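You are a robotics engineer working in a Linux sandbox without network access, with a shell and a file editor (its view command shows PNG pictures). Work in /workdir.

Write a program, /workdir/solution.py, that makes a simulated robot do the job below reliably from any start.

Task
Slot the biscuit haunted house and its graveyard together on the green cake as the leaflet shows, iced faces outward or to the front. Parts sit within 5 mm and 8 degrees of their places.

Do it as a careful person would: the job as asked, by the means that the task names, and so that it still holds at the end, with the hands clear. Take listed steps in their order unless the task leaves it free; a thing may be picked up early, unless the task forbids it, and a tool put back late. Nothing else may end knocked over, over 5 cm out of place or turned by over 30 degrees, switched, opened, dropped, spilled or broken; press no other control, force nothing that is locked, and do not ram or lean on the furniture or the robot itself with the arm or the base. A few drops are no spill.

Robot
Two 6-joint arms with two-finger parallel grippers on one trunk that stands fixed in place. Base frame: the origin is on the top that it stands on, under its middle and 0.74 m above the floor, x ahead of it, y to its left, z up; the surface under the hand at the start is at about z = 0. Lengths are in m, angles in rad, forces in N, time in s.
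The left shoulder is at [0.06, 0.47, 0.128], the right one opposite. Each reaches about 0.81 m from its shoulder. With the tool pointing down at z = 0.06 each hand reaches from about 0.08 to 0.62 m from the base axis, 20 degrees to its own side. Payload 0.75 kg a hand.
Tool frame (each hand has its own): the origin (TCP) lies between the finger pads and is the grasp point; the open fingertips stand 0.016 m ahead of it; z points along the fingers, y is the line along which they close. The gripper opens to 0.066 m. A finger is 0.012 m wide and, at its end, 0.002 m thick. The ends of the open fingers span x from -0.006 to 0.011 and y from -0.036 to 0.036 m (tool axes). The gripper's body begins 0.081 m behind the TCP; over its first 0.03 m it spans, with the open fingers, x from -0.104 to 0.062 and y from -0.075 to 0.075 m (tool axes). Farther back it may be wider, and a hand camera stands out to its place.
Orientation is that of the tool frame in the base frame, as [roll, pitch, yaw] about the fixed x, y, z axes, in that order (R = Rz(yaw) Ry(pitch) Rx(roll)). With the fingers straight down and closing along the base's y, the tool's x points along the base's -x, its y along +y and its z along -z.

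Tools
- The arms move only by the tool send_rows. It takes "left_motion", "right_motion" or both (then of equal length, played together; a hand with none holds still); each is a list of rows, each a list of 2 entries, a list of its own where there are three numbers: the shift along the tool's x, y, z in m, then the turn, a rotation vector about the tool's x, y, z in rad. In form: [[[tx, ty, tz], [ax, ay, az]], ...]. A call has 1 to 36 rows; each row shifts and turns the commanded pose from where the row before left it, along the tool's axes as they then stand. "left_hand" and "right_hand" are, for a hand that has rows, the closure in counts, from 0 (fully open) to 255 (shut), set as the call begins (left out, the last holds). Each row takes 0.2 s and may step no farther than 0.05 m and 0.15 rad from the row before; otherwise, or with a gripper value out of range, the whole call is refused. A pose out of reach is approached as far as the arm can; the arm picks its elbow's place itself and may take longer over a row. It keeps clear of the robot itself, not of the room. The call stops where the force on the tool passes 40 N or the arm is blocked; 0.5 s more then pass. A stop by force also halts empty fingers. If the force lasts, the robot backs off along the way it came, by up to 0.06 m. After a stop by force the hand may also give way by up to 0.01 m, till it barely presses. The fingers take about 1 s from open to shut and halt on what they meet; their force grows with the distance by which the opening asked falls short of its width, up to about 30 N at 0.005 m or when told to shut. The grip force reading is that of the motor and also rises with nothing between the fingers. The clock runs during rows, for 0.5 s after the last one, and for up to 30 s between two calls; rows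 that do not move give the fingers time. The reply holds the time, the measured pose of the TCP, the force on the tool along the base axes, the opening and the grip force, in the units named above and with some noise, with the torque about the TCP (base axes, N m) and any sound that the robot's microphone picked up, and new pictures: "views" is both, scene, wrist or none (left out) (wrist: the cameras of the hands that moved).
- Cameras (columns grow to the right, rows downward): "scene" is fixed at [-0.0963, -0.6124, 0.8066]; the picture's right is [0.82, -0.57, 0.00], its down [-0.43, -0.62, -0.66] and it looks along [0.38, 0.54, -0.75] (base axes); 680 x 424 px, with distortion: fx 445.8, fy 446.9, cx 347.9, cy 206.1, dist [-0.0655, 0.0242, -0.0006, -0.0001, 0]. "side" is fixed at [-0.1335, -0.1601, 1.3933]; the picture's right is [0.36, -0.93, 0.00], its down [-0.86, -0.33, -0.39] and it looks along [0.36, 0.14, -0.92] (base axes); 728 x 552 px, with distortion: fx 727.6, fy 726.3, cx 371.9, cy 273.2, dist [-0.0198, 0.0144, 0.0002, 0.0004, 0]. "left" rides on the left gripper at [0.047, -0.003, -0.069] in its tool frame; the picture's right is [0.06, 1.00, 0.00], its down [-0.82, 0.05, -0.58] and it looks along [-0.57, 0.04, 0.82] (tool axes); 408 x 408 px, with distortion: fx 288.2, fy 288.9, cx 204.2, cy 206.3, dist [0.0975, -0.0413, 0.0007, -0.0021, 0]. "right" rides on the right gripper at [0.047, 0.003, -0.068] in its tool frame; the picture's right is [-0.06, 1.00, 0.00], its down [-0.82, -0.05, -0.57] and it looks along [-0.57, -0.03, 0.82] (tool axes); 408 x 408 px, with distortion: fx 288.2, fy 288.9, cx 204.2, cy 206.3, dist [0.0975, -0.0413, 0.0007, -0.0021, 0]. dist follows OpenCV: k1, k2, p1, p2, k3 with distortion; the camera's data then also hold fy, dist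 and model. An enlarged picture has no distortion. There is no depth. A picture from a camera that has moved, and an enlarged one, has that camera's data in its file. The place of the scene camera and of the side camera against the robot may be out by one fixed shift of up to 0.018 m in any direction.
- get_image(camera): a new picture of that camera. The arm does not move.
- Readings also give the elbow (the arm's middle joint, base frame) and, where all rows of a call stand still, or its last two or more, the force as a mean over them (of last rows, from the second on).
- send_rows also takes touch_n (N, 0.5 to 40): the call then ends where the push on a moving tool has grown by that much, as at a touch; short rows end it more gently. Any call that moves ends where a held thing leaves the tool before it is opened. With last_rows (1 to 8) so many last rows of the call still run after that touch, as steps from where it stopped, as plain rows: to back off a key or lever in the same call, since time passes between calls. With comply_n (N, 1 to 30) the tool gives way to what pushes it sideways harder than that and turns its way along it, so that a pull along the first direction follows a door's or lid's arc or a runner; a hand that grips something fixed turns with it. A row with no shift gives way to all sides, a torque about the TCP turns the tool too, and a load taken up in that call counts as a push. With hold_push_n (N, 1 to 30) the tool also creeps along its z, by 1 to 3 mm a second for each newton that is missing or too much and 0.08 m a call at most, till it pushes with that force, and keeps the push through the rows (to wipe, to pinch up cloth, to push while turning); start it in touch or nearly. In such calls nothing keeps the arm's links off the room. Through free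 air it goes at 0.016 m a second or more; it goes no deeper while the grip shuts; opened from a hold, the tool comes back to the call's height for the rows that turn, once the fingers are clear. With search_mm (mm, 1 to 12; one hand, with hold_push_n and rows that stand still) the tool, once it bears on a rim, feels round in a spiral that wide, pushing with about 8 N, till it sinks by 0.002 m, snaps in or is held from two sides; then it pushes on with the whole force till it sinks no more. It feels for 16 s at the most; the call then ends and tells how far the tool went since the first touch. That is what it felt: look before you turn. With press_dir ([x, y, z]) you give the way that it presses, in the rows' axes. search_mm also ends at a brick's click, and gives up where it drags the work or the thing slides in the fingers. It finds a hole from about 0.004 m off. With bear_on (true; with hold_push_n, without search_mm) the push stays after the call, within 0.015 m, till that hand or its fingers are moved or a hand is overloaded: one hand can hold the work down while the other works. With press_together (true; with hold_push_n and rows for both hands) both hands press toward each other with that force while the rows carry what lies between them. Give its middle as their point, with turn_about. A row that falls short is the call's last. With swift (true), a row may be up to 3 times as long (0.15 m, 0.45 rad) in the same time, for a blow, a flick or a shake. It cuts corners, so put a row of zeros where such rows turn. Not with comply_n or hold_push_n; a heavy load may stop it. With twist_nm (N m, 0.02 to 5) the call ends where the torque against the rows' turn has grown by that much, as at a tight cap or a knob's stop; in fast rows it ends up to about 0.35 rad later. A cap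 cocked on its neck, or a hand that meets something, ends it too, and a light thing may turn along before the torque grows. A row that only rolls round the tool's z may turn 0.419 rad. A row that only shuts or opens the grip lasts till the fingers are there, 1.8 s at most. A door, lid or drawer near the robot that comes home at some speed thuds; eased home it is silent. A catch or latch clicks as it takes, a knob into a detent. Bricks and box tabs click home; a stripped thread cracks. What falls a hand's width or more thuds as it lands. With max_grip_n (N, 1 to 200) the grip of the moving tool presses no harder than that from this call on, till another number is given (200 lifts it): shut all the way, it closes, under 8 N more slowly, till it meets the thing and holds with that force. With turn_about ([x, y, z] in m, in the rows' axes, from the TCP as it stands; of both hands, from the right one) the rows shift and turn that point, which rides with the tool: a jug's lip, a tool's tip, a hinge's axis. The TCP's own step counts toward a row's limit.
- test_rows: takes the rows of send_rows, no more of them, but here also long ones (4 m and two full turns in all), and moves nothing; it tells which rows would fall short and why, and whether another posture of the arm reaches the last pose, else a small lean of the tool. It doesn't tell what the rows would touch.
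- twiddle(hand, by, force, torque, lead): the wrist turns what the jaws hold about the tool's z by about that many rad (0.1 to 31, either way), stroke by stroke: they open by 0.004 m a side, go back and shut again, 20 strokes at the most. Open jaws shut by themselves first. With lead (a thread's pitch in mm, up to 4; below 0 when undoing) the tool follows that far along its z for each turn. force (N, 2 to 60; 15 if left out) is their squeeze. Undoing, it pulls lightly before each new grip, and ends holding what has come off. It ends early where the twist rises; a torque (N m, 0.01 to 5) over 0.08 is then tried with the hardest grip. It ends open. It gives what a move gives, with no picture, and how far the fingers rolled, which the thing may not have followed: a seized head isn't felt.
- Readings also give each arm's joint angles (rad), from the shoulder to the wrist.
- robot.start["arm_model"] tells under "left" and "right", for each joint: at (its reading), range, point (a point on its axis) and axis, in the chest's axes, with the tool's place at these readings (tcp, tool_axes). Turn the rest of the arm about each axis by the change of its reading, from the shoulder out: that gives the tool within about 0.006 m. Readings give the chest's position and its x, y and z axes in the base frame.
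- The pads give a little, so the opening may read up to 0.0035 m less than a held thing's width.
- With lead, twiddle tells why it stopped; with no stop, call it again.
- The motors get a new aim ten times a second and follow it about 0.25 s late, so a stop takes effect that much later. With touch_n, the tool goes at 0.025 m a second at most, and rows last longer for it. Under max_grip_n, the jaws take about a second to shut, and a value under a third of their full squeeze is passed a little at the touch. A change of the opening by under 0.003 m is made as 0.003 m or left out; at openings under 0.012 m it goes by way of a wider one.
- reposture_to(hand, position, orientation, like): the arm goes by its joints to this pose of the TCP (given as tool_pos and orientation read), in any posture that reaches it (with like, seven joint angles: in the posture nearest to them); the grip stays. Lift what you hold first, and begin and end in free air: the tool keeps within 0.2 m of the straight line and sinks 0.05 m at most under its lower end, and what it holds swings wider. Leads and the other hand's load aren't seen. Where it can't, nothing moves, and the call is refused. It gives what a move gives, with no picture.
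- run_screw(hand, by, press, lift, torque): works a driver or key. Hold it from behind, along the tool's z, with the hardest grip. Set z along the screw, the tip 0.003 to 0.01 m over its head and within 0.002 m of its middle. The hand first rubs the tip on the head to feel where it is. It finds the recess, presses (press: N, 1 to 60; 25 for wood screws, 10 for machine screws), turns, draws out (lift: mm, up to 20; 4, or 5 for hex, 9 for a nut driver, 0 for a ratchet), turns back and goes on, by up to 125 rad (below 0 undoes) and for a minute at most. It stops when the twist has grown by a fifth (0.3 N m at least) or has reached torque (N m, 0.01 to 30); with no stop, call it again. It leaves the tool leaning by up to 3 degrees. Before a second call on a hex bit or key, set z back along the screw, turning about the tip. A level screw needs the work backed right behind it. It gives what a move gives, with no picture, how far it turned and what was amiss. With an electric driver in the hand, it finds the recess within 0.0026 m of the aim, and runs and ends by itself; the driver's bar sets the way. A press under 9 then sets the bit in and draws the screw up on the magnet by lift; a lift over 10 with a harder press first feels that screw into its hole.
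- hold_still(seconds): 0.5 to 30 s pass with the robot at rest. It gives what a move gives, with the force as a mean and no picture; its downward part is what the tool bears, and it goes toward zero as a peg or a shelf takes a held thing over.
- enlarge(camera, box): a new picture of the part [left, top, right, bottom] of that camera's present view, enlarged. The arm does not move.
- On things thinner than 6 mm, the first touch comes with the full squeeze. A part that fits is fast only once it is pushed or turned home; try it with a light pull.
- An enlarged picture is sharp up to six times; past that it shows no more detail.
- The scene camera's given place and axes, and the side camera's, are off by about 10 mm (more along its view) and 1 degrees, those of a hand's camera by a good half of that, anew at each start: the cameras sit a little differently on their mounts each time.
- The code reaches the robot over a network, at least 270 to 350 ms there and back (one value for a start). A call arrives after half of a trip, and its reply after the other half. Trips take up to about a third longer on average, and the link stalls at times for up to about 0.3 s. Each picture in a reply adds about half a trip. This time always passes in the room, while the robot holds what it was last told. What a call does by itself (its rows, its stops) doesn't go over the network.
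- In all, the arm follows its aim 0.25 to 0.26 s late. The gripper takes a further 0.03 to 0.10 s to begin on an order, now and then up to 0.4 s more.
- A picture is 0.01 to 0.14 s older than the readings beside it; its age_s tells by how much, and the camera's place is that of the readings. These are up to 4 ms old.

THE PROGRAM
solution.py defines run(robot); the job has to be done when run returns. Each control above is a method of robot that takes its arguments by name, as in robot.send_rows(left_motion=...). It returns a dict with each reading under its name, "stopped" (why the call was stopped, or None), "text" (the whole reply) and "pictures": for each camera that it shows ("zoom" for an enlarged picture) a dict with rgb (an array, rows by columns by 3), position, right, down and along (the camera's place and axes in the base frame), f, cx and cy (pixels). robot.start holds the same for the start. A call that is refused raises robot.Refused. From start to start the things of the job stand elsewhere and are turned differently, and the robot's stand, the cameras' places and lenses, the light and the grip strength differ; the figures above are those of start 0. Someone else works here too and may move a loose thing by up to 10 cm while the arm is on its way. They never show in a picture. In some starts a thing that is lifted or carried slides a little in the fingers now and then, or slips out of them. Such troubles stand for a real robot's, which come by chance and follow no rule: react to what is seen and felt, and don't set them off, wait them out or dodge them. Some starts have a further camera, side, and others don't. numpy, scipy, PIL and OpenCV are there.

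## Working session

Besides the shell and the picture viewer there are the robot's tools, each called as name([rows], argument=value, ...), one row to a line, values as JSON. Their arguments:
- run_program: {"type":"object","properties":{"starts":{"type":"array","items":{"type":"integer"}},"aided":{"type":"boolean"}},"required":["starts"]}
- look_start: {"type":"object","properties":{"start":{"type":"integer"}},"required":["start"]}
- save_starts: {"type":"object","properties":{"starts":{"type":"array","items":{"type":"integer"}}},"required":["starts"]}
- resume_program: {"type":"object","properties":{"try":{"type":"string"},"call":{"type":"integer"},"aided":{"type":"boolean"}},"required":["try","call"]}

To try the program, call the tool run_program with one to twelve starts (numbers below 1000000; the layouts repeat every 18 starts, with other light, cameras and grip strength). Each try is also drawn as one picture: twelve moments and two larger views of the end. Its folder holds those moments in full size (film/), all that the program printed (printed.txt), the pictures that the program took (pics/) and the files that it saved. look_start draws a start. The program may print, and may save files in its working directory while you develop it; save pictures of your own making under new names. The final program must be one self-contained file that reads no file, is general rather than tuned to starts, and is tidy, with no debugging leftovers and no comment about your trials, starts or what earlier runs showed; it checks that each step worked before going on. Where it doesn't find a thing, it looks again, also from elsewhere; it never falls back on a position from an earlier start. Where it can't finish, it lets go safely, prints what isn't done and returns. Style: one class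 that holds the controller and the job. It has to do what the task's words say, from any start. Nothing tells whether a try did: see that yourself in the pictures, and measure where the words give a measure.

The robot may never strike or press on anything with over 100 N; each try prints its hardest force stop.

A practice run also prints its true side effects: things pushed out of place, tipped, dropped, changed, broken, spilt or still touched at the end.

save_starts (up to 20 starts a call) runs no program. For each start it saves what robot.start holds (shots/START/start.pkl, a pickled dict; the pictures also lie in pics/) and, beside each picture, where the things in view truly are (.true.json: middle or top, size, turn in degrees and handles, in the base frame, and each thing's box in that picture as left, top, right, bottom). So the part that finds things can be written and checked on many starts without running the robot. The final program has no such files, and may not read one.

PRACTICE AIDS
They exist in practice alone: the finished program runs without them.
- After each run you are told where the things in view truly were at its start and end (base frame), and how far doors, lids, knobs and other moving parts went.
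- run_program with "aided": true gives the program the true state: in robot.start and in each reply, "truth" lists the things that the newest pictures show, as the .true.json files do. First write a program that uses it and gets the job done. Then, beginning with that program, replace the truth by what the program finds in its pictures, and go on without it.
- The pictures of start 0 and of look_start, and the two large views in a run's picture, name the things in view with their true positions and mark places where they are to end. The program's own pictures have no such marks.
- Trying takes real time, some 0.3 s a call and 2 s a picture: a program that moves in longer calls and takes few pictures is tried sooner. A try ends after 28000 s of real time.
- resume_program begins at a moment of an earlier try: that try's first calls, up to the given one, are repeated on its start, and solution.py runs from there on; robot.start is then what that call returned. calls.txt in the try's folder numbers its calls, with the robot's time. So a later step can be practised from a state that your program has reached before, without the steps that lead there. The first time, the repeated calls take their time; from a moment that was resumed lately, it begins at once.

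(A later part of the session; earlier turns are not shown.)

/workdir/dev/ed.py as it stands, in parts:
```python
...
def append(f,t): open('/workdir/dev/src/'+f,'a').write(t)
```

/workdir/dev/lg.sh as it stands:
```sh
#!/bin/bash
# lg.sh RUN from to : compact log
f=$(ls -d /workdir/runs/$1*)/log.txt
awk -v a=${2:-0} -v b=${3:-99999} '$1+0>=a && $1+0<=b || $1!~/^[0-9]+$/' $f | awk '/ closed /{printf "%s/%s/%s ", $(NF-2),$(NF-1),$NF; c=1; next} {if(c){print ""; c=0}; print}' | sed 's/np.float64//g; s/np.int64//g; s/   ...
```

```bash
cd /workdir/dev; cat > lg2.sh <<'EOF'
#!/bin/bash
./lg.sh $1 $2 $3 | grep -v "vantage\|^ \[\|travel" | cut -c1-150 | awk '/missed/{printf "m%s ", $3; next}{print}'
EOF
chmod +x lg2.sh; ./lg2.sh 055_start115 471 551; echo ==== 108; ./lg2.sh 055_start108 837 1000; echo === 115b;  ./lg2.sh 055_start115 610 780
```

```text
471 true up left 0.83 171 [-0.32 0.38 -0.39 0.3 -0.13 0.53]
471 fit bat [(0.96)] 248 [ 0.07 0.49 0.55 -0.04 0.54 0.11]
471 PLACED bat 0.956 [ 0.07 0.49 0.55 -0.04 0.54 0.11]
471 ===== roof
471 choose [[9.4, 8.5], [1.3, 1.2]]
471 plan roof 8.645 right handover [-6.84 60.42 0. ] [ 0.68 -0.74 0. ]
475 rack right 0.76 273 [ 0.12 -0.09 0. 0. 0. -1.79]
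475 fit roof [(0.71), (0.73)] 70 [-0. -0.03 -0.02 -0.24 -0.13 0.02]
476 settled right 0 [ 0.49 -1.33 0.47 -1.04 8.2 2.32]
478 settled right 0 [ 1.24 0.47 -1.07 2.77 0.8 2.85]
10.8/6.2/1.7 10.4/5.8/3.6 
497 fit roof [(0.72)] 415 [-0.02 -0.87 0.51 -1.28 -0.91 -0.97]
497 grip 3.5 [-0.88 -1.28 -0.98]
500 settled left 0 [-0.8 1.82 -2.49 0.84 5.56 0.59]
502 settled left 0 [-0.32 0.14 -0.12 -2.42 -1.48 0.5 ]
10.8/6.0/1.3 
m10.0 m11.0 m11.0 m11.0 m11.0 m10.0 m11.0 m10.0 m11.0 m11.0 m11.0 m11.0 m11.0 m10.0 m11.0 m10.0 m11.0 m10.0 m10.0 m10.0 11.0/6.2/0.8 
550 TROUBLE roof it has slipped out of the fingers
551 TROUBLE roof it has slipped out of the fingers
==== 108
837 true up left 0.95 43 [ 0.29 0.3 0.19 -0.13 0.02 0.31]
837 fit pointed tree [(0.98)] 250 [-0.17 -1.51 0.02 1.3 0.31 -0.07]
837 PLACED pointed tree 0.98 [-0.17 -1.51 0.02 1.3 0.31 -0.07]
837 ===== gravestone
837 choose [[7.7, 8.0, 6.9], [11.4, 0.6, 0.5], [0.2, 0.2, 0.2]]
837 plan gravestone 6.769 left [ 3.25 53.63 0. ] [ 0.14 -0.99 0. ]
840 TEXT ['the left upper arm leant on something, up to 15 N']
841 rack left 0.87 111 [ 0.68 -1.46 0. 0. 0. 0.6 ]
841 fit gravestone [(0.89)] 44 [-1.14 0.04 -0.13 0.28 1.29 0.07]
842 settled left 0 [ -1.37 -0.97 0.22 -8.97 -0.44 -14.4 ]
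843 TEXT ['the left upper arm leant on something, up to 23 N']
844 settled left 1 [ 0.86 0.06 0.89 -1.91 -1.01 -3.02]
m10.3 m11.2 m10.3 m10.3 m10.3 m10.3 m10.3 m10.3 m11.2 10.3/5.7/2.8 
868 TEXT ['the left upper arm leant on something, up to 42 N', 'stopped in row 7 (left hand): the arm was blocked (upper arm on something outside); th
868 stop left stopped in row 7 (left hand): the arm was blocked (upper arm [(5.7, 3.6), (13.700000000000001, 0.0)]
868 TROUBLE gravestone the left arm stopped: stopped in row 7 (left hand): the arm was blocked (upper arm on something outside); the commanded pose is
868 plan gravestone 2.325 left [ 3.98 54.62 0. ] [ 0.14 -0.99 0. ]
882 true up right 0.93 140 [ 0.02 0. -0. -0.68 0.15 -0.36]
882 true up right 0.89 107 [-0.29 0.18 -0.69 -0.51 1.05 -0.12]
882 fit gravestone [(0.61), (0.61)] 130 [-0.23 -0.33 0.32 -2.82 -2.44 -0.78]
882 grip 3.9 [-0.35 -2.8 -0.84]
882 TROUBLE gravestone it has shifted in the fingers
882 plan gravestone 16.876 left handover [ 3.73 54.9 -0.35] [ 0.09 -0.99 0.05]
894 fit gravestone [(0.59), (0.63)] 133 [-0.55 1.67 0.12 2.88 0.67 -1.15]
894 grip 3.6 [ 1.3 0.06 -1.97]
899 settled right 0 [ 2.49 0.52 -0.46 -5.18 -3.26 0.89]
905 settled right 4 [ 0.81 -0.38 0.19 0.67 -6.66 0.51]
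m10.3 m10.3 m10.3 m10.3 m10.3 m10.3 m11.2 m10.3 10.3/5.5/2.4 
926 plan gravestone 12.148 right handover [ 4.21 28.36 0. ] [-0.98 0.2 0. ]
938 fit gravestone [(0.87)] 120 [-0.93 -0.53 -0.84 0.37 -1.24 -1.45]
938 grip 3.8 [-0.55 0.38 -1.45]
942 settled left 0 [ -0.53 1.83 -3.11 -10.49 2.05 4.15]
944 settled left 1 [ 0.54 -0.3 -0.22 -8.47 1.17 0.72]
m10.3 m10.3 m10.3 m10.3 m10.3 m10.3 m10.3 m10.3 m11.2 10.3/7.0/0.5 
m11.0 m11.0 m11.0 m10.1 m10.1 m11.0 m10.1 m11.0 m10.1 11.0/6.3/0.7 10.3/7.0/0.4 
m9.9 10.8/6.1/0.2 11.0/6.3/0.2 
999 TROUBLE gravestone it has slipped out of the fingers
1000 TROUBLE gravestone it has slipped out of the fingers
=== 115b
610 true up left 0.6 24 [ 0.03 0.72 -1.22 1.47 -0.14 -0.04]
610 fit roof [(0.87)] 86 [-0.57 2.55 0.38 -0.03 -0.1 -0.14]
610 PLACED roof 0.873 [-0.57 2.55 0.38 -0.03 -0.1 -0.14]
610 ===== split tree
610 plan split tree 8.441 left handover [-14.01 64.22 0. ] [-0.11 -0.99 0. ]
615 rack left 0.79 126 [ 0.21 -3.06 0. 0. 0. 0.86]
615 fit split tree [(0.75)] 118 [-0.67 0.09 -0.42 0.4 0.44 0.12]
617 settled left 1 [-0.07 0.05 1.04 1.32 -2.86 -4.2 ]
622 settled left 3 [ 0.44 -0.54 0.43 1.79 0.75 -1.04]
10.8/6.4/3.5 
641 fit split tree [(0.7), (0.67)] 400 [-2.56 1.04 0.1 -0.33 -0.52 -0.79]
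641 grip 2.7 [ 1.01 -0.33 -0.79]
645 settled right 0 [ 0.28 0.96 -0.39 -5.9 2.08 7.06]
649 settled right 2 [ 0.36 -0.32 0.15 -9.02 6.6 -0.95]
10.6/6.0/2.3 
655 plan split tree 0.512 right [18.15 64.94 0. ] [-0.96 -0.29 0. ]
666 true up left 0.58 66 [ 0.14 0.25 0.13 -0.05 -0.24 -0.21]
666 true up left 0.65 72 [ 0.31 -0.38 0.47 -0.19 0.14 0.29]
666 fit split tree [(0.76)] 537 [ 0.82 -0.31 -0.27 0.02 1.05 -0.19]
666 grip 2.7 [-0.31 0.02 -0.19]
667 settled right 0 [ 0.97 -1.21 0.23 -1.03 -3.11 3.48]
670 true up left 0.63 67 [ 0.22 -0.14 0.09 -0. 0.33 0.42]
670 fit split tree [(0.86)] 265 [-0.26 -0.06 -0.23 0.24 0.33 -0.14]
670 grip 3.3 [-0.37 0.26 -0.33]
674 settled right 4 [ 0.41 -0.76 -0.17 1.87 -5.18 2.94]
676 true up left 0.53 58 [ 0.21 0.53 -0.01 0.01 0.11 0.16]
676 fit split tree [(0.81)] 260 [ 0.58 -0.02 -0.66 0.03 -0.37 0. ]
676 grip 2.3 [-0.39 0.29 -0.32]
676 found [ 0.75 11.21 0.58 -8.89 3.81 -5.88]
677 settled right 0 [-0.17 0.56 -0.68 1.25 0.31 -5.43]
678 true up left 0.58 58 [ 0.23 -0.06 0.02 0.23 0.33 0.34]
678 fit split tree [(0.77)] 251 [-0.38 -0.01 0.56 -0.03 0.59 0.03]
678 grip 3.0 [-0.4 0.26 -0.29]
678 found [ 0.21 0.48 0.72 -1.88 0.04 15.81]
682 true up left 0.58 57 [ 0.32 0.79 0.06 -0.17 0.11 0.12]
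682 fit split tree [(0.86)] 270 [ 0.84 -0.66 -0.12 -0.94 -0.16 0.01]
682 PLACED split tree 0.861 [ 0.84 -0.66 -0.12 -0.94 -0.16 0.01]
682 ===== pointed tree
682 plan pointed tree 7.088 left handover [-1.44 72.13 0. ] [ 0.53 -0.85 0. ]
687 rack left 0.78 119 [ 0.33 1.7 0. 0. 0. -15.28]
687 fit pointed tree [(0.9)] 88 [-0.34 0.03 0.6 -0.62 0.2 0.04]
689 settled left 1 [-0.41 1.78 -1. -1.37 1.02 5.64]
691 settled left 0 [ 0.77 0.38 1.01 -1.49 -0.11 -1.68]
10.6/6.0/2.4 
707 fit pointed tree [(0.68), (0.68)] 494 [-0.17 0.84 0. -0.81 -0.1 -0.76]
707 grip 2.2 [ 0.84 -0.81 -0.76]
711 settled right 0 [ 0.04 -1.38 -0.67 2.65 1.69 -3.62]
717 settled right 4 [ 1.08 -0.22 -0.32 0.33 6.34 -2.94]
10.6/6.0/2.0 
723 plan pointed tree 0.379 right [15.29 49.71 0. ] [-0.94 -0.34 0. ]
735 true up left 0.93 18 [-1.01 1.21 -1.7 2.29 -0.01 -1.15]
735 true up left 0.54 100 [-0.21 1.09 -0.06 0.72 0.38 0.02]
735 fit split tree [(0.89)] 454 [-0.93 0.77 0.22 1.08 0.23 0.03]
735 fit pointed tree [(0.65), (0.65)] 448 [ 0.84 -0.08 -0.04 0.18 0.76 -0.24]
735 grip 2.4 [-0.07 0.18 -0.24]
736 settled right 0 [-0.62 -0.9 -0.61 0.1 -0.47 -0.35]
739 true up left 0.52 85 [ 0.13 0.79 -0.08 0.31 -0.22 -0.24]
739 fit pointed tree [(0.64), (0.64)] 251 [-0.39 -0.04 -0.38 -0.08 0.05 0.08]
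739 grip 2.4 [-0.12 0.1 -0.15]
745 settled right 6 [-0. -0.41 0.57 0.78 2.88 4.62]
747 true up left 0.51 80 [-0.42 0.68 -0. 0.22 0.22 -0.46]
747 fit pointed tree [(0.65), (0.65)] 248 [ 0.5 -0.03 0.16 -0.04 0.15 0.07]
747 grip 3.1 [-0.15 0.06 -0.09]
747 found [-0.18 79.28 -1.22 7.6 -2.54 -0.12]
749 settled right 0 [-0.15 0.17 -0.04 1.04 -0.85 0.25]
750 true up left 0.43 75 [-0.2 0.43 0.02 0.12 0.2 -0.16]
750 fit pointed tree [(0.66), (0.66)] 248 [-0.17 -0.1 -0.31 0.43 0.38 -0.23]
750 grip 2.8 [-0.25 0.49 -0.32]
750 found [ 0.74 57.27 -0.46 5.18 -4.96 6.47]
752 settled right 0 [ 0.66 0.27 0.19 -3.77 -2.96 -2.72]
753 true up left 0.49 61 [-0.08 0.45 0.1 -0.09 -0.13 -0.57]
753 fit pointed tree [(0.79)] 221 [ 0.77 -0.05 0.25 0.18 -0.47 -0.07]
753 grip 2.3 [-0.29 0.67 -0.39]
753 found [-1.07 34.31 -0.38 5.87 0.32 -5.4 ]
755 settled right 0 [-0.75 0.03 0.37 0.29 0.91 0.82]
756 true up left 0.55 49 [-0.05 0.78 0.07 0.08 0.22 -0.27]
756 fit pointed tree [(0.85)] 218 [-0.5 -0.07 -0.1 0.03 0.19 -0.05]
756 grip 2.3 [-0.36 0.7 -0.44]
756 found [ 0.85 12.74 -0.5 0.76 -1.09 2.45]
759 settled right 1 [-0.14 -0.67 -0.15 0.84 3.91 -0.23]
760 true up left 0.61 42 [-0.15 0.98 -0.1 0.35 0.04 0.03]
760 fit pointed tree [(0.77)] 224 [-3.27 -0.13 -0.82 -0.02 1.15 -0.01]
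760 grip 1.9 [-0.53 0.68 -0.46]
760 found [ 0.89 4.75 -0.02 -0.63 -3.35 20.36]
762 settled right 1 [-0.35 -0.24 -0.15 3.54 2.82 -6.88]
763 true up left 0.58 40 [-0.13 1. -0.23 0.51 0.17 -0.03]
763 fit pointed tree [(0.79)] 220 [-3.51 -0.09 -1.01 -0.28 1.25 0.16]
763 grip 2.3 [-0.64 0.38 -0.31]
763 found [ 1.26 4.59 0.26 -7.52 1.35 28.6 ]
764 settled right 0 [-0.3 0.11 -0.42 0.85 -1.11 0.49]
765 true up left 0.6 38 [-0.04 0.77 -0.23 0.54 0.02 -0.26]
765 fit pointed tree [(0.67), (0.67)] 217 [-3.07 -0.07 -0.6 0.06 1.44 0.05]
765 grip 2.6 [-0.74 0.43 -0.28]
765 found [ 1.13 3.64 0.33 -1.21 0.1 24.57]
766 settled right 0 [ 0.11 -0.53 -0.5 -0.17 -0.08 0.44]
767 true up left 0.59 38 [-0.16 0.8 -0.28 0.57 0.09 -0.17]
767 fit pointed tree [(0.68), (0.69)] 218 [-2.88 -0.09 -0.9 0.08 1.39 0.05]
767 grip 3.0 [-0.85 0.5 -0.24]
767 found [ 1.02 4.2 0.38 -0.13 -1.28 23.75]
771 true up left 0.48 45 [ 0.01 0.55 -0.21 0.45 -0.21 -0.39]
771 fit pointed tree [(0.42), (0.94)] 249 [ 0.27 2.96 -0.51 -0.6 -0.11 5.56]
771 PLACED pointed tree 0.942 [ 0.27 2.96 -0.51 -0.6 -0.11 5.56]
779 true up left 0.79 18 [ 0.46 0.38 -0.05 0.47 0.66 0.59]
779 true up left 0.52 35 [ 0.11 -0.12 0.32 -0.44 -0.15 0.27]
779 fit pointed tree [(0.33), (0.7)] 472 [-0.1 3.77 -0.03 0.05 0.35 5.56]
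779 PLACED pointed tree 0.703 [-0.1 3.77 -0.03 0.05 0.35 5.56]
779 TROUBLE pointed tree it does not sit right
779 plan pointed tree 3.85 right [22.16 52.65 0. ] [-0.92 -0.39 0. ]
```

```bash
cd /workdir/dev; ./lg.sh 055_start106 1106 1160 | grep -v "vantage\|^ \[\|rack\|fit \|TROUBLE" | cut -c1-260 | head -24; echo; ./lg.sh 055_start111 | grep "barred\|plan gravestone" | cut -c1-110 | head -30; cat t22.py | head -40
```

```text
1106 true up left 0.87 94 [-0.25 -1.07 0.43 -0.18 0.53 1.41]
1106 PLACED pumpkin 0.698 [ 0.14 1.14 -0.05 -1.21 0. -0.17]
1106 ===== ghost
1106 plan ghost 9.879 left [-9.16 51.49 0. ] [ 0.79 -0.61 0. ]
1107 travel right [[224, 130, 81], [350, -360, 260]]
1110 travel left [[203, 459, 82]]
1114 barred left [ 0.67 -0.13 2.67 -0.61 1.31 -0.46] left hand would fall short: row 1 (row 1: the arm would meet the robot's body; short by 0.03 m and 0.035 rad; another posture of the arm reaches the last pose)
1114 plan ghost 9.765 left [-10.58 43.83 0. ] [ 0.69 -0.73 0. ]
1114 travel left [[224, 464, 90], [204, 459, 83]]
1118 barred left [ 0.58 -0.25 2.69 -0.57 1.22 -0.56] left hand would fall short: row 1 (row 1: the arm would meet the robot's body; short by 0.03 m and 0.017 rad; another posture of the arm reaches the last pose)
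1118 plan ghost 10.629 left [-9.18 52.68 0. ] [ 0.83 -0.56 0. ]
1118 travel left [[197, 457, 129], [200, 456, 134], [204, 455, 88]]
1119 barred left [ 0.77 -0.13 2.59 -0.56 1.47 2.66] left hand would fall short: row 22, 23 (row 22: the arm would meet the robot's body; short by 0.002 m and 0.07 rad; no clear posture reaches the last pose from here; it does with the tool turned by [0
1119 plan ghost 10.786 left [-12.14 44.35 0. ] [ 0.73 -0.68 0. ]
1119 travel left [[204, 461, 80]]
1122 barred left [ 0.64 -0.19 2.69 -0.59 1.25 -0.48] left hand would fall short: row 1 (row 1: the arm would meet the robot's body; short by 0.032 m and 0.017 rad; another posture of the arm reaches the last pose)
1122 plan ghost 10.088 left [-13.53 44.86 0. ] [ 0.76 -0.65 0. ]
1122 travel left [[213, 462, 128], [204, 457, 84]]
1123 barred left [ 0.73 -0.2 2.6 -0.54 1.41 2.62] left hand would fall short: row 21, 22 (row 21: the arm would meet the robot's body; short by 0.002 m and 0.052 rad; no clear posture reaches the last pose from here; it does with the tool turned by [
1123 plan ghost 10.833 left [-10.51 47.68 0. ] [ 0.73 -0.68 0. ]
1123 travel left [[205, 459, 82]]
1126 barred left [ 0.64 -0.2 2.68 -0.59 1.26 -0.49] left hand would fall short: row 1 (row 1: the arm would meet the robot's body; short by 0.03 m and 0.017 rad; another posture of the arm reaches the last pose)
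1126 plan ghost 11.403 left [-12.82 45.66 0. ] [ 0.67 -0.74 0. ]
1126 travel left [[203, 471, 110], [205, 460, 84]]

860 plan gravestone 1.83 left [ 1.01 45.31 0. ] [-0.02 -1. 0. ]
919 plan gravestone 1.244 left [-5.54 42.61 0. ] [ 0.24 -0.97 0. ]
977 plan gravestone 3.049 left [-0.39 43.51 0. ] [-0.01 -1. 0. ]
984 barred left [-0.27 -0.63 2.7 0.1 1.1 -1.62] left hand would fall short: row 1 (row 1: the arm would meet t
984 plan gravestone 3.962 left [-4.53 44.39 0. ] [ 0.01 -1. 0. ]
989 barred left [-0.25 -0.63 2.69 0.07 1.1 1.57] left hand would fall short: row 1 (row 1: the arm would meet 
989 plan gravestone 4.051 left [-3.75 41.9 0. ] [ 0.03 -1. 0. ]
994 barred left [-0.16 -0.62 2.7 0.05 1.09 -1.5 ] left hand would fall short: row 1 (row 1: the arm would meet
994 plan gravestone 4.865 left [-3. 40.93 0. ] [ 0.11 -0.99 0. ]
999 barred left [-0.09 -0.61 2.7 -0.04 1.1 1.76] left hand would fall short: row 1 (row 1: the arm would meet 
999 plan gravestone 4.684 left [-3.01 43.11 0. ] [ 0.13 -0.99 0. ]
1004 barred left [-0. -0.61 2.69 -0.05 1.11 -1.28] left hand would fall short: row 1 (row 1: the arm would mee
1004 plan gravestone 4.736 left [-1.93 41.35 0. ] [ 0.07 -1. 0. ]
1009 barred left [-0.17 -0.61 2.7 0.01 1.1 1.66] left hand would fall short: row 1 (row 1: the arm would meet 
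1009 plan gravestone 4.688 left [-4. 42.36 0. ] [ 0.08 -1. 0. ]
1014 barred left [-0.07 -0.62 2.7 -0. 1.09 -1.36] left hand would fall short: row 1 (row 1: the arm would meet
1014 plan gravestone 5.151 left [-1.66 46.79 0. ] [-0. -1. 0.]
1018 barred left [-0.21 -0.64 2.69 0.09 1.11 -1.54] left hand would fall short: row 1 (row 1: the arm would me
1018 plan gravestone 5.165 left [-3.54 42.13 0. ] [ 0.19 -0.98 0. ]
1023 barred left [ 0.04 -0.59 2.69 -0.12 1.13 1.93] left hand would fall short: row 1 (row 1: the arm would me
1023 plan gravestone 5.08 left [-4.39 42.2 0. ] [ 0.21 -0.98 0. ]
1028 barred left [ 0.13 -0.56 2.69 -0.14 1.13 -1.1 ] left hand would fall short: row 1 (row 1: the arm would m
1028 plan gravestone 5.503 left [-3.52 40.94 0. ] [ 0.03 -1. 0. ]
1033 barred left [-0.21 -0.61 2.7 0.05 1.09 1.61] left hand would fall short: row 1 (row 1: the arm would meet
1033 plan gravestone 4.952 left [-3.11 41.15 0. ] [-0.03 -1. 0. ]
1038 barred left [-0.23 -0.63 2.7 0.12 1.08 -1.59] left hand would fall short: row 1 (row 1: the arm would mee
1038 plan gravestone 5.219 left [-4.96 42.69 0. ] [ 0.16 -0.99 0. ]
1043 barred left [ 0. -0.6 2.69 -0.09 1.12 1.88] left hand would fall short: row 1 (row 1: the arm would meet 
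1043 plan gravestone 5.274 left [-4.77 43.19 0. ] [ 0.1 -1. 0. ]
1047 barred left [-0.1 -0.62 2.7 -0.03 1.11 1.74] left hand would fall short: row 1 (row 1: the arm would meet
from sim import *
x=np.load('fitx.npy')
def rbox(p,hx,hy,r,top,cx=0):
    d=np.stack([abs(p[...,0]-cx)-hx+r,abs(p[...,1])-hy+r],-1); s=length(np.maximum(d,0))+np.minimum(d.max(-1),0)-r
    z=p[...,2]-top; return np.where((s>0)&(z>0),np.hypot(s,z),np.maximum(s,z))
def oracle(q):
    tool=frames(q)[2]; S=x[10:].reshape(-1,4); S=np.vstack([S,S*(1,-1,1,1)])
    return min((rbox(apply(tool,S[:,:3]*MM)*1e3,*x[:5])-S[:,3]).min(),(rbox(apply(spin(Z,-q[0])@tool,S[:,:3]*MM)*1e3,*x[5:10])-S[:,3]).min())
for s in map(int,sys.argv[1:] if __name__=="__main__" else []):
  line=f'{s}: '
  for e in (0,.07,-.07):
    b=world(s); b.left.errors[:6]=[-e/3,0,0,e,e*.6,0]
    for place in LEAFLET[:14]:
        if place.kind in ('gravestone','ghost'):
            part=b.choose(place);pl=b.plan(part,place)
            line+= f"{pl.arm.name[0]}{pl.cost:.0f}{'H'*(pl.meeting is not None)}/{min(99,oracle(b.joints(pl.arm,part.pose@pl.grip))):.0f} " if np.isfinite(pl.cost) else 'FAIL '
        else: part=[p for p in b.parts if p.kind==place.kind and not p.place][0]
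        part.pose=b.cake@place.poses[0];part.place=place;part.rack=None
    line+='| '
  print(line,flush=True)
```

```bash
cd /workdir/dev; grep -l "max_grip\|ask_fingers" x*.py; cat x10.py | head -50; cat t25.py; python t25.py 2>&1 | tail -20
```

```text
x15.py
x16.py
x6.py
x7.py
ONLY = ['pumpkin']
def run(robot):
    b = make(robot)
    try:
        b.prepare()
        for place in LEAFLET:
            if all(p.place for p in b.parts if p.kind in place.on) and (not ONLY or place.kind in ONLY):
                b.note('=====', place.kind)
                if not b.fill(place):
                    b.note('FAILED', place.kind); print('FAILED', place.kind)
                    if any(arm.load for arm in b.arms): break
        b.recover()
        for arm in b.arms: b.park(arm)
    except Exception: traceback.print_exc(file=_LOG); print(traceback.format_exc()[-600:])
    finish(b)
import glob,re
from collections import Counter
n=0; C=Counter(); first=Counter()
for f in sorted(glob.glob('/workdir/runs/0[45]*/log.txt')):
    if int(f.split('/')[-2][:3])<40: continue
    seq=[]
    for l in list(open(f))+['end']:
        w=l.split()
        if len(w)>2 and w[1]=='closed' and w[2]!='pumpkin': seq.append('%s/%s/%s'%tuple(w[-3:]))
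        elif len(w)>1 and w[1]=='missed': seq.append('m')
        elif seq and 'TEXT' not in l and 'stop' not in l:
            n+=1; real=[s for s in seq if s!='m']; C[len(real),len(seq)-len(real)]+=1
            if real: first[real[0].split('/')[1]]+=1
            if len(real)>1 and '96' not in f: print(f.split('/')[-2][1:],' '.join(seq))
            seq=[]
print(n,sorted(C.items())); print(sorted(first.items()))
55_start110 m m m m m m m m m 10.9/6.6/1.1 10.5/5.9/3.1
55_start110 m m m 10.5/5.1/0.2 m m m m m m m m m m m m 10.5/5.1/0.3
55_start111 10.6/6.3/2.2 m m m m m m m 10.3/5.8/2.9
55_start111 m m 10.8/6.3/1.4 m m m m m 10.3/5.8/3.6
55_start111 m m m 10.8/6.3/1.4 m m m m 10.3/5.8/3.2
55_start111 m m m m m m m m m 10.9/6.0/0.8 10.9/6.1/0.0 m m m m m m m m m m m m m m m m m m 11.1/6.3/0.1 10.3/5.7/3.3
55_start111 10.8/6.3/1.9 m m m m m m m m m m 10.3/5.8/3.6
55_start115 10.8/6.2/1.5 10.4/5.6/4.0
55_start115 10.6/6.0/2.0 m m m m m m m m m m m m m m m m m 11.0/6.4/1.6 10.4/5.8/2.7
55_start115 10.8/6.2/1.7 10.4/5.8/3.6
55_start115 10.8/6.0/1.3 m m m m m m m m m m m m m m m m m m m m 11.0/6.2/0.8
55_start115 10.8/6.4/1.2 10.4/5.8/3.7
55_start115 m m m m m m m m m m m m m m m m m m 11.0/6.6/1.5 10.6/6.0/3.3
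55_start115 m m m m m m m m m m m m m m m m m m 11.0/6.6/1.0 10.6/6.0/3.1
55_start115 m m m m m m m m m m m m m m m m m m m 11.0/6.6/1.2 10.6/6.0/3.2
55_start115 m m m m m m m m m m m m m m m m m m 11.0/6.4/1.6 10.4/6.0/2.6
55_start115 m m m m m m m m m m m m m m m m m m 11.0/6.4/1.2 10.4/5.8/3.5
55_start115 10.8/6.2/1.5 m m m m m m m m m m m m m m m m m 10.2/5.6/4.3
342 [((0, 29), 1), ((0, 32), 1), ((1, 0), 128), ((1, 1), 45), ((1, 2), 19), ((1, 3), 10), ((1, 4), 4), ((1, 5), 5), ((1, 6), 3), ((1, 7), 1), ((1, 8), 10), ((1, 9), 3), ((1, 18), 7), ((1, 19), 1), ((1, 26), 1), ((1, 29), 2), ((1, 38), 1), ((2, 0), 14), ((2, 1), 8), ((2, 2), 12), ((2, 3), 3), ((2, 4), 3), ((2, 5), 2), ((2, 7), 6), ((2, 8), 5), ((2, 9), 1), ((2, 10), 1), ((2, 11), 1), ((2, 15), 1), ((2, 17), 1), ((2, 18), 6), ((2, 19), 1), ((2, 20), 1), ((2, 27), 1), ((2, 28), 6), ((2, 29), 3), ((3, 0), 1), ((3, 1), 1), ((3, 2), 2), ((3, 8), 1), ((3, 16), 1), ((3, 17), 2), ((3, 29), 1), ((3, 31), 1), ((4, 0), 2), ((4, 1), 1), ((4, 3), 1), ((4, 5), 1), ((4, 6), 1), ((4, 27), 1), ((4, 29), 1), ((5, 4), 1), ((5, 9), 1), ((5, 19), 1), ((6, 4), 1), ((8, 8), 1), ((10, 6), 1)]
[('4.8', 2), ('5.1', 1), ('5.2', 1), ('5.5', 3), ('5.6', 19), ('5.7', 6), ('5.8', 42), ('5.9', 72), ('6.0', 47), ('6.1', 37), ('6.2', 39), ('6.3', 37), ('6.4', 9), ('6.5', 6), ('6.6', 8), ('6.7', 7), ('6.8', 1), ('7.0', 3)]
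```

```bash
cd /workdir/dev; cat x7.py x15.py; for d in ../runs/0*/; do if grep -q "$(sed -n 3p x7.py | sed 's/^ *//' | cut -c1-40)" $d/solution.py 2>/dev/null; then echo x7? $d; fi; done | head -5; ls -d ../runs/05[1-4]*; tail -30 ../runs/053*/log.txt | cut -c1-200
```

```text
class Done(Exception): pass
def trials(self, arm, part):
    def g(mm,f=200,n=1):
        k={arm.name+'_hand':int(round(255*(1-mm/66)))} if mm else {}
        self.send(arm,[arm.aim]*n,max_grip_n=f,**k); return round(arm.gap*1e3,1),arm.squeeze
    n=0; g(8.2)
    for i in range(24):
        top=11.0 if n<3 else 10.7 if n<7 else 10.4
        a=g(top-.3+self.random.uniform(-.2,.2))
        if top-.65<a[0]<=top:
            b=g(a[0]-4.2,4); d=g(0,200,2); n+=1
            self.note('T',part.kind.replace(' ','_'),i,a[0],n,b[0],b[1],d[0],d[1])
            if n==10 or (b[0]<6.1 and b[1]<.5): break
        else: g(7.8)
    raise Done
Builder.close_on=trials
def run(robot):
    b = make(robot)
    try:
        b.learn_arms()
        for arm in b.arms: b.find_rack(arm)
        for part in b.parts[:6]+b.parts[9:13]:
            grips, quality = random_grips(part.shape, b.random)
            arm=b.left if part.rack=='left' else b.right
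            cost=b.taking_cost(arm, part, grips, quality)
            try: b.take(arm,part,grips[cost.argmin()])
            except Done: pass
            except RuntimeError as e: b.note('TROUBLE',part.kind,e)
            b.recover()
        for arm in b.arms: b.park(arm)
    except Exception: traceback.print_exc(file=_LOG); print(traceback.format_exc()[-600:])
    finish(b)
def run(robot):
    Z2 = [[[0, 0, 0], [0, 0, 0]]] * 2
    def cnt(g): return int(round(255 * (1 - g / 66)))
    def pic():
        rgb = robot.enlarge(camera='left', box=[154, 60, 254, 160])['pictures']['zoom']['rgb']; P.append(cv2.resize(np.asarray(rgb), (250, 250)))
    def go(tag, **k):
        r = robot.send_rows(left_motion=Z2, **k); print(tag, r['left_finger_gap'], r['left_grasp_force'], round(r['time'], 1)); pic(); return r['left_finger_gap'] * 1e3
    P = []; print(robot.start['left_finger_gap'], robot.start['text'][-300:]); pic()
    go('8', left_hand=cnt(8), max_grip_n=200); g = go('10.6', left_hand=cnt(10.6), max_grip_n=200)
    go('stroke', left_hand=cnt(g - 4.2), max_grip_n=4); go('hold', max_grip_n=200)
    cv2.imwrite('strip.png', np.hstack(P)[..., ::-1])
x7? ../runs/036_start1/
x7? ../runs/036_start12/
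x7? ../runs/036_start6/
../runs/051_start2
../runs/052_start15
../runs/053_start96
../runs/054_start54
../runs/054_start96
../runs/054_start97
```

```bash
cd /workdir/dev; cat x6.py; cat x16.py; ls -d ../runs/03[0-9]* | tr '\n' ' '; for d in ../runs/03[0-5]*; do echo $d $(wc -l < $d/log.txt) $(grep -c " T " $d/log.txt); done 2>/dev/null | awk '$3>0'
```

```text
class Done(Exception): pass
def trials(self, arm, part):
    o=[]
    def g(c):
        self.send(arm,[arm.aim],max_grip_n=200,**{arm.name+'_hand':int(c)}); return round(arm.gap*1e3,1),arm.squeeze
    for i in range(26):
        c=228 if i<6 else 229 if i<16 else 230
        s=self.random.integers(190,215); a=g(s); b=g(c)
        self.note('T',part.kind.replace(' ','_'),s,a[0],c,b[0],b[1])
        if b[0]<6.5 and b[1]<.5: break
    raise Done
Builder.close_on=trials
def run(robot):
    b = make(robot)
    try:
        b.learn_arms()
        for arm in b.arms: b.find_rack(arm)
        for part in b.parts[:-1]:
            grips, quality = random_grips(part.shape, b.random)
            arm=b.left if part.rack=='left' else b.right
            cost=b.taking_cost(arm, part, grips, quality)
            try: b.take(arm,part,grips[cost.argmin()])
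            except Done: pass
            except RuntimeError as e: b.note('TROUBLE',part.kind,e)
            b.recover()
        for arm in b.arms: b.park(arm)
    except Exception: traceback.print_exc(file=_LOG); print(traceback.format_exc()[-600:])
    finish(b)
def run(robot):
    Z2 = [[[0, 0, 0], [0, 0, 0]]] * 2
    def cnt(g): return int(round(255 * (1 - g / 66)))
    def go(g, f=200):
        r = robot.send_rows(left_motion=Z2, right_motion=Z2, left_hand=cnt(g), right_hand=cnt(g), max_grip_n=f); return np.array([r['left_finger_gap'], r['right_finger_gap']]) * 1e3
    def show(tag, v): v = np.sort(np.ravel(v)); return '%s:%s' % (tag, ','.join('%g' % round(x, 1) for x in v[[0, 1, len(v) // 2, -2, -1]]))
    out = []
    for a, b, f in ((22, 8, 200), (13, 8, 200), (22, 10.6, 200), (14.5, 10.6, 200), (14.5, 10.6, 4), (22, 9, 200), (14.5, 9, 4)):
        v, w = [], []
        for k in range(6):
            go(30 if a < 15 else 10); go(a); v.append(go(b, f))
            if b < 10: w.append(go(10.6))
        out.append(show(f'{a}>{b}/{f}', v) + (show(' up', w) if w else ''))
    for b in (8, 9, 10.6):
        v, w = [], []
        for k in range(8): v.append(go(b)); w.append(go(10.6))
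        out.append(show(f'loop{b}', v) + show(' up', w))
    print(' | '.join(out))
../runs/030_start13 ../runs/031_start13 ../runs/032_start13 ../runs/033_start13 ../runs/034_start0 ../runs/034_start5 ../runs/035_start0 ../runs/035_start5 ../runs/035_start9 ../runs/036_start1 ../runs/036_start12 ../runs/036_start6 ../runs/037_start0 ../runs/037_start11 ../runs/037_start16 ../runs/037_start3 ../runs/037_start4 ../runs/037_start7 ../runs/038_start0 ../runs/038_start16 ../runs/038_start4 ../runs/039_start19 ../runs/039_start20 ../runs/039_start21 ../runs/039_start26 ../runs/039_start28 ../runs/039_start31 ../runs/034_start0 399 282
../runs/034_start5 400 283
../runs/035_start0 461 177
../runs/035_start5 272 180
../runs/035_start9 272 180
```

```bash
cd /workdir/runs; for r in 030 031 032 033; do echo "## $r"; sed -n '/development only/,$p' $r*/solution.py | sed -n '/^def finish/,$p' | tail -n +3 | cut -c1-230 | head -24; cat $r*/printed.txt | head -12 | cut -c1-330; done; cat 054_start54/printed.txt | cut -c1-700
```

```text
## 030
[(14.4, 7.0, 0.1), (14.1, 6.7, 1.5)]
up 0.0067 1.4 [-21. -39. -70.] 1 -90.0
up 0.0067 1.0 [-21. -38. -70.] 1 -90.0
up 0.0067 1.4 [-21. -38. -70.] 1 -90.0
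up 0.0067 1.6 [-16. -35. -73.] 4 -89.0
side 0.0067 1.9 [-21. -30. -74.] 7 -91.0
side 0.0067 1.6 [-22. -30. -76.] 8 -92.0
(1, 0.4) 0.0067 1.0 [-10.  -4. -81.] 25 -91.0
(1, -0.4) 0.0067 0.5 [-21. -35. -78.] 2 -92.0
(2, 0.6) 0.0067 2.0 [  9. -37. -72.] 30 -100.0
(2, -0.6) 0.0067 0.9 [-22. -32. -80.] 5 -92.0
(2, 1.2) 0.007 3.4 [ 28. -44. -54.] 58 -108.0
## 031
227 7.9 0 15.5>10.0 15.2>8.1 13.3>8.1 12.9>12.9 16.6>6.3/2.2>>6.7/1.0 16.6>5.9/3.0>>6.7/0.9 13.7>5.9/2.8>>8.1/0.1 13.3>7.8 15.9>10.0 15.5>9.2 13.7>10.7 15.2>8.1 15.2>9.6 13.3>6.7/1.8>>6.7/2.1 15.5>8.9 14.8>7.8 13.7>7.0 14.8>7.8 17.0>6.3/1.6>>6.3/2.3 16.3>8.1 12.9>10.0 12.9>12.9 12.9>10.0 12.9>10.0
227 7.9 1 12.9>10.0 15.2>8.1 15.2>8.1 13.3>6.3/1.4>>6.3/2.0 16.3>7.8 15.9>12.9 16.3>6.3/1.7>>6.3/1.4 15.5>12.9 12.9>10.0 15.9>10.0 14.8>7.4 15.5>8.9 12.9>9.6 15.5>9.2 14.8>7.8 15.5>9.2 16.6>6.3/2.4>>6.3/2.2 14.1>6.7/1.4>>6.7/1.4 16.6>5.9/2.5>>6.3/1.9 15.5>8.9 14.8>8.9 14.8>7.8 16.6>6.3/2.5>>6.3/1.7 13.3>8.1
228 7.9 1 14.1>6.7/1.3>>6.7/1.1 12.6>8.1 17.0>6.7/1.5>>6.3/1.7 14.4>8.1 15.9>7.8 14.4>7.0 13.3>7.8 15.9>8.9 13.7>5.9/2.9>>5.9/2.1 16.3>7.8 15.5>8.9 12.6>8.9 15.5>7.8 14.8>7.4 15.5>9.2 16.3>7.8 14.8>7.8 14.8>7.8 14.4>7.0 14.1>7.4 15.5>8.9 14.8>7.4 13.3>5.9/3.3>>7.8/0.1 12.9>9.6
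228 4 0 15.5>7.4 16.3>8.9 13.7>6.7/0.1>>6.7/0.0 14.4>7.8 13.7>7.0 15.2>6.3/0.7>>6.3/0.8 15.2>6.3/0.2>>6.3/0.0 DENT
## 032
[(14.4, 7.0, 0.1), (14.1, 6.7, 1.5)]
up 250.3 0.0067 1.4 [ 62.3 -12.3  52.3] 1
wait 272.3 0.0067 2.4 [ 63.6 -12.6  51.5] 2
wait 294.3 0.0067 2.5 [ 63.8 -12.4  51.3] 1
wait 316.4 0.0067 2.4 [ 63.9 -12.6  50.7] 1
up 320.1 0.0067 2.0 [63.6 -6.  50.8] 1
side 323.9 0.0067 1.8 [ 71.1 -13.3  45.8] 7
back 327.7 0.0067 1.3 [74.  -5.6 47.4] 6
side 331.4 0.0067 1.5 [83.4 -9.7 41.2] 14
back 335.2 0.0067 1.1 [83.6 -4.2 43.5] 13
slow side 342.2 0.0059 0.0 [184.1  34.7  73.6] 51
slow back 349.2 0.0059 0.1 [234.5 -57.2 -23.3] 51
## 033
[(14.4, 7.0, 0.1), (14.1, 6.7, 1.5)]
up 250.3 0.0067 1.4 [ 62.3 -12.3  52.3] 1 [0.013, 0.158] [-3.9, 3.6, -7.4]
up 254.2 0.0067 1.3 [62.3 -4.7 47.7] 1 [0.157, 0.306] [0.5, -0.6, -2.2]
side 258.1 0.0067 1.9 [ 66.9 -11.   47. ] 5 [0.138, 0.294] [13.0, -12.9, -0.5]
back 261.8 0.0067 1.5 [70.4 -3.1 47.2] 5 [0.154, 0.312] [-9.6, 6.3, -0.6]
side 265.6 0.0067 2.1 [70.9 -9.5 46. ] 7 [0.134, 0.296] [14.4, -12.4, 0.4]
back 269.4 0.0067 1.8 [73.5 -2.7 46.2] 6 [0.152, 0.313] [0.2, -0.6, 0.6]
slow side 276.4 0.0067 2.2 [73.3 -9.  45.9] 8 [0.135, 0.299] [13.4, -12.3, -0.4]
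slow back 282.8 0.0067 0.8 [74.6 -2.4 46.6] 7 [0.155, 0.317] [-9.8, 5.3, -0.2]
slow side 289.9 0.0067 1.4 [74.3 -8.8 45.8] 8 [0.139, 0.304] [13.8, -12.0, -0.5]
slow back 296.9 0.0067 1.0 [73.9 -2.6 46.9] 7 [0.161, 0.323] [-5.2, 3.6, 0.7]
22>8/200:7,7.2,8.4,8.9,9 up:10,10.2,10.6,10.8,10.9 | 13>8/200:7,7.3,7.9,8.5,8.7 up:10,10.3,10.6,10.9,10.9 | 22>10.6/200:10.3,10.3,10.6,10.6,10.6 | 14.5>10.6/200:10.3,10.3,10.6,10.6,10.6 | 14.5>10.6/4:10.3,10.3,10.6,11.2,11.2 | 22>9/200:8.5,8.9,9.7,10,10 up:9.5,9.7,10,10.9,10.9 | 14.5>9/4:7.9,8.5,10.3,10.3,10.3 up:9.5,9.6,10.3,10.6,10.9 | loop8:7.2,7.2,8.3,8.9,8.9 up:10.2,10.2,10.6,10.9,11.1 | loop9:8.3,8.3,10.2,10.2,10.2 up:10.2,10.2,10.2,10.6,10.8 | loop10.6:10.2,10.2,10.2,10.2,10.2 up:10.2,10.2,10.2,10.2,10.2
```

```bash
cd /workdir/runs; for d in 0[0-2]*; do n=$(wc -c < $d/printed.txt); g=$(tail -40 $d/solution.py | grep -c "max_grip"); [ $g -gt 0 ] && echo -n "$d($n,$g) "; done; echo
```

```text
017_start13(1268,1) 018_start13(570,1) 019_start13(658,2) 020_start13(521,1) 021_start13(898,3) 022_start13(1470,2) 023_start13(550,1) 025_start13(60,2) 026_start13(680,1) 028_start13(1141,2) bash: 002_start1/printed.txt: No such file or directory
tail: cannot open '002_start1/solution.py' for reading: No such file or directory
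```

```bash
cd /workdir/runs; for r in 017 018 019 020 021 022; do echo "## $r"; tail -12 $r*/solution.py | grep "max_grip\|for " | cut -c1-170 | head -4; cat $r*/printed.txt | head -14 | cut -c1-200; done
```

```text
## 017
    for mm in (12,8,7,6.5,6):
        g(mm,max_grip_n=200); g(15)
time: 242.4
left_tool_pos: [0.4697, -0.1314, 0.1466]
left_orientation: [-2.615, 1.32, 2.154]
left_force: [-2.8, 1.3, -0.4]
left_ft_torque: [-0.02, -0.01, 0.12]
left_finger_gap: 0.0226
left_grasp_force: 0.0
left_joint angles: [0.791, 0.949, 0.0, 0.84, 1.489, 0.721, -1.527]
left_elbow: [0.2559, 0.272, 0.2539]
right_tool_pos: [0.2821, -0.2983, 0.2462]
right_orientation: [2.604, 0.068, -3.004]
right_force: [1.2, 0.5, -0.4]
right_ft_torque: [-0.01, -0.1, -0.08]
right_finger_gap: 0.0659
## 018
    for mm in (6.5,6,6,5.5,5.5,5,5,4.5,4.5,4):
        g(mm,max_grip_n=200); g(15)
6.5 {'max_grip_n': 200} gap 0.0059 0.0059 F 0.3 0.1 244.3
6 {'max_grip_n': 200} gap 0.0059 0.0059 F 0.0 0.0 250.4
6 {'max_grip_n': 200} gap 0.0063 0.0063 F 0.0 0.1 256.3
5.5 {'max_grip_n': 200} gap 0.0063 0.0063 F 0.0 0.0 262.3
5.5 {'max_grip_n': 200} gap 0.0048 0.0048 F 0.1 0.1 268.3
5 {'max_grip_n': 200} gap 0.0056 0.0056 F 0.1 0.0 274.2
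5 {'max_grip_n': 200} gap 0.0052 0.0052 F 0.0 0.1 280.2
4.5 {'max_grip_n': 200} gap 0.0044 0.0044 F 0.0 0.0 286.2
4.5 {'max_grip_n': 200} gap 0.0048 0.0048 F 0.0 0.0 292.2
4 {'max_grip_n': 200} gap 0.0041 0.0041 F 1.8 2.4 298.2
## 019
    for mm in (3.5,3.5,3,3,2.5,2.5,2,2):
        g(mm,max_grip_n=200); g(15)
    for mm in (3.5,3,2.5,2,2):
        g(mm,max_grip_n=3); g(15)
3.5 {'max_grip_n': 200} gap 0.0052 0.0052 F 7.4 7.1
3.5 {'max_grip_n': 200} gap 0.0037 0.0037 F 0.1 0.1
3 {'max_grip_n': 200} gap 0.0037 0.0033 F 0.9 0.6
3 {'max_grip_n': 200} gap 0.0033 0.0033 F 0.9 0.6
2.5 {'max_grip_n': 200} gap 0.0033 0.0033 F 2.4 2.5
2.5 {'max_grip_n': 200} gap 0.0033 0.0033 F 2.7 2.7
2 {'max_grip_n': 200} gap 0.003 0.003 F 2.3 3.7
2 {'max_grip_n': 200} gap 0.0022 0.0022 F 33.0 33.0
3.5 {'max_grip_n': 3} gap 0.0037 0.0037 F 0.7 0.8
3 {'max_grip_n': 3} gap 0.0033 0.0033 F 3.3 3.7
2.5 {'max_grip_n': 3} gap 0.0022 0.0022 F 33.0 33.1
2 {'max_grip_n': 3} gap 0.0022 0.0022 F 32.8 33.0
2 {'max_grip_n': 3} gap 0.0022 0.0022 F 32.5 32.8
## 020
        for row in (105,120):
    for mm in (9,7.5,7,6.5,6,5.5):
        g(mm,max_grip_n=200); g(15)
[175, 172]
9 {'max_grip_n': 200} gap 0.0089 F 0.1 [174, 172]
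15 {} gap 0.0148 F 0.0 [172, 170]
7.5 {'max_grip_n': 200} gap 0.0078 F 0.0 [172, 169]
15 {} gap 0.0148 F 0.1 [170, 168]
7 {'max_grip_n': 200} gap 0.0078 F 0.1 [171, 168]
15 {} gap 0.0148 F 0.1 [169, 166]
6.5 {'max_grip_n': 200} gap 0.0074 F 0.1 [169, 166]
15 {} gap 0.0155 F 0.0 [169, 166]
6 {'max_grip_n': 200} gap 0.0056 F 0.0 [105, 103]
15 {} gap 0.0144 F 0.0 [167, 137]
5.5 {'max_grip_n': 200} gap 0.0052 F 0.0 [105, 103]
15 {} gap 0.0152 F 0.2 [201, 142]
## 021
    for f in (1,2,4,7,200):
        r=robot.send_rows(right_motion=Z*4,right_hand=0,max_grip_n=200); t0=r['time']
        r=robot.send_rows(right_motion=T,right_hand=255,max_grip_n=f); o=[]
        for i in range(7):
1 [(5.1, 0.0, 6.6), (6.5, 0.0, 6.7), (7.8, 0.0, 6.0), (9.1, 0.0, 6.8), (10.4, 0.0, 6.6), (11.8, 0.0, 7.1), (13.1, 0.0, 6.6)]
2 [(5.1, 0.0, 11.9), (6.4, 0.0, 11.7), (7.7, 0.0, 11.3), (9.1, 0.0, 11.5), (10.4, 0.0, 11.7), (11.7, 0.0, 11.5), (13.1, 0.0, 11.7)]
4 [(4.8, 0.0, 0.0), (6.1, 0.0, 0.0), (7.4, 0.0, 0.0), (8.7, 0.0, 0.0), (10.0, 0.0, 0.1), (11.4, 0.0, 0.0), (12.7, 0.0, 0.0)]
7 [(5.1, 0.0, 11.3), (6.4, 0.0, 12.0), (7.7, 0.0, 12.3), (9.0, 0.0, 11.9), (10.3, 0.0, 12.2), (11.7, 0.0, 12.1), (13.0, 0.0, 12.3)]
200 [(1.9, 0.0, 24.7), (3.2, 0.0, 24.8), (4.5, 0.0, 24.5), (5.8, 0.0, 24.8), (7.1, 0.0, 24.4), (8.5, 0.0, 24.4), (9.8, 0.0, 24.8)]
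(3.0, 3.5) 3.1 0.003 3.9
(3.0, 2.9) 2.6 0.003 3.9
(3.0, 3.1) 2.6 0.003 3.2
(3.0, 3.2) 2.7 0.003 3.3
(3.0, 3.2) 2.7 0.003 3.7
(3.0, 3.3) 2.6 0.003 3.3
(3.0, 4.3) 2.6 0.003 3.9
(3.0, 3.6) 2.6 0.003 4.1
(2.2, 17.6) 2.4 0.0022 18.2
## 022
      for frm in (40,20,13,10):
        for i in range(6):
            a=g(C(frm),max_grip_n=f); b=g(C(6.5),max_grip_n=f); o.append((a[0],b[0],round(b[2]-a[2],1)))
    g(C(12),max_grip_n=200)
200 40 [(40.0, 5.9, 1.5), (40.0, 5.9, 1.4), (40.0, 5.9, 1.4), (40.0, 5.9, 1.4), (40.0, 5.9, 1.5), (40.0, 5.9, 1.6)]
200 20 [(20.0, 5.9, 1.3), (20.0, 5.9, 1.2), (20.0, 5.9, 1.2), (20.0, 5.9, 1.2), (20.0, 5.9, 1.3), (20.0, 5.9, 1.2)]
200 13 [(12.9, 5.9, 1.3), (12.9, 5.9, 1.4), (12.9, 5.6, 1.1), (12.6, 7.4, 1.1), (13.3, 6.7, 1.0), (12.9, 5.6, 1.3)]
200 10 [(9.2, 6.7, 1.5), (10.7, 7.0, 1.5), (10.0, 6.7, 1.5), (10.7, 7.0, 1.5), (10.4, 6.3, 1.6), (10.4, 5.9, 1.5)]
3 40 [(40.0, 7.8, 3.1), (40.0, 7.8, 3.0), (40.7, 6.7, 3.5), (40.3, 5.9, 3.5), (40.0, 7.8, 3.0), (39.6, 7.4, 3.0)]
3 20 [(20.4, 7.0, 2.1), (20.0, 6.3, 2.1), (20.4, 7.4, 2.2), (20.4, 7.4, 2.1), (19.2, 7.4, 2.2), (19.6, 5.6, 2.2)]
3 13 [(12.6, 5.6, 1.8), (12.6, 6.3, 1.8), (13.3, 7.4, 1.8), (13.3, 7.4, 1.8), (13.3, 6.7, 1.8), (12.9, 5.9, 1.7)]
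3 10 [(10.0, 6.7, 1.6), (10.4, 5.9, 1.5), (10.0, 5.9, 1.6), (10.0, 5.9, 1.5), (10.0, 5.6, 1.6), (10.7, 5.2, 1.2)]
[(10.4, 10.0, 0.0, 389.8), (9.8, 10.0, 0.0, 390.9), (9.3, 10.0, 0.0, 391.9), (8.8, 10.0, 0.1, 392.9), (8.3, 8.1, 0.0, 394.5), (7.8, 8.1, 0.0, 395.5), (7.2, 8.1, 0.0, 396.6), (6.7, 8.1, 0.0, 397.6), (6
[(6.7, 412.2), (6.7, 413.2), (6.7, 414.3), (6.7, 415.3), (6.7, 416.3), (6.7, 417.4), (6.7, 418.4), (6.7, 419.4)]
```

```bash
cd /workdir/dev; cat > x17.py <<'EOF'
import numpy as np, pickle
def run(robot):
    Z = [[[0, 0, 0], [0, 0, 0]]] * 2
    rng = np.random.default_rng(1); out = []
    def cnt(g): return int(round(255 * (1 - g / 66)))
    def go(g, f, tag):
        c = [cnt(x) for x in g]
        r = robot.send_rows(left_motion=Z, right_motion=Z, left_hand=c[0], right_hand=c[1], max_grip_n=f)
        gap = np.array([r['left_finger_gap'], r['right_finger_gap']]) * 1e3
        out.append((tag, f, c, gap, r['time'])); return gap
    for k in range(170):
        go(rng.uniform(14, 24, 2), 200, 'via')
        g = go(rng.uniform(9.3, 13.5, 2), 200, 'run')
        go(np.maximum(g - rng.uniform(2.5, 8.5, 2), 4.5), [4, 4, 1, 7, 200][k % 5], 'stroke')
    pickle.dump(out, open('grip.pkl', 'wb'))
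EOF
cp x17.py ../solution.py
```

```text
(no output)
```

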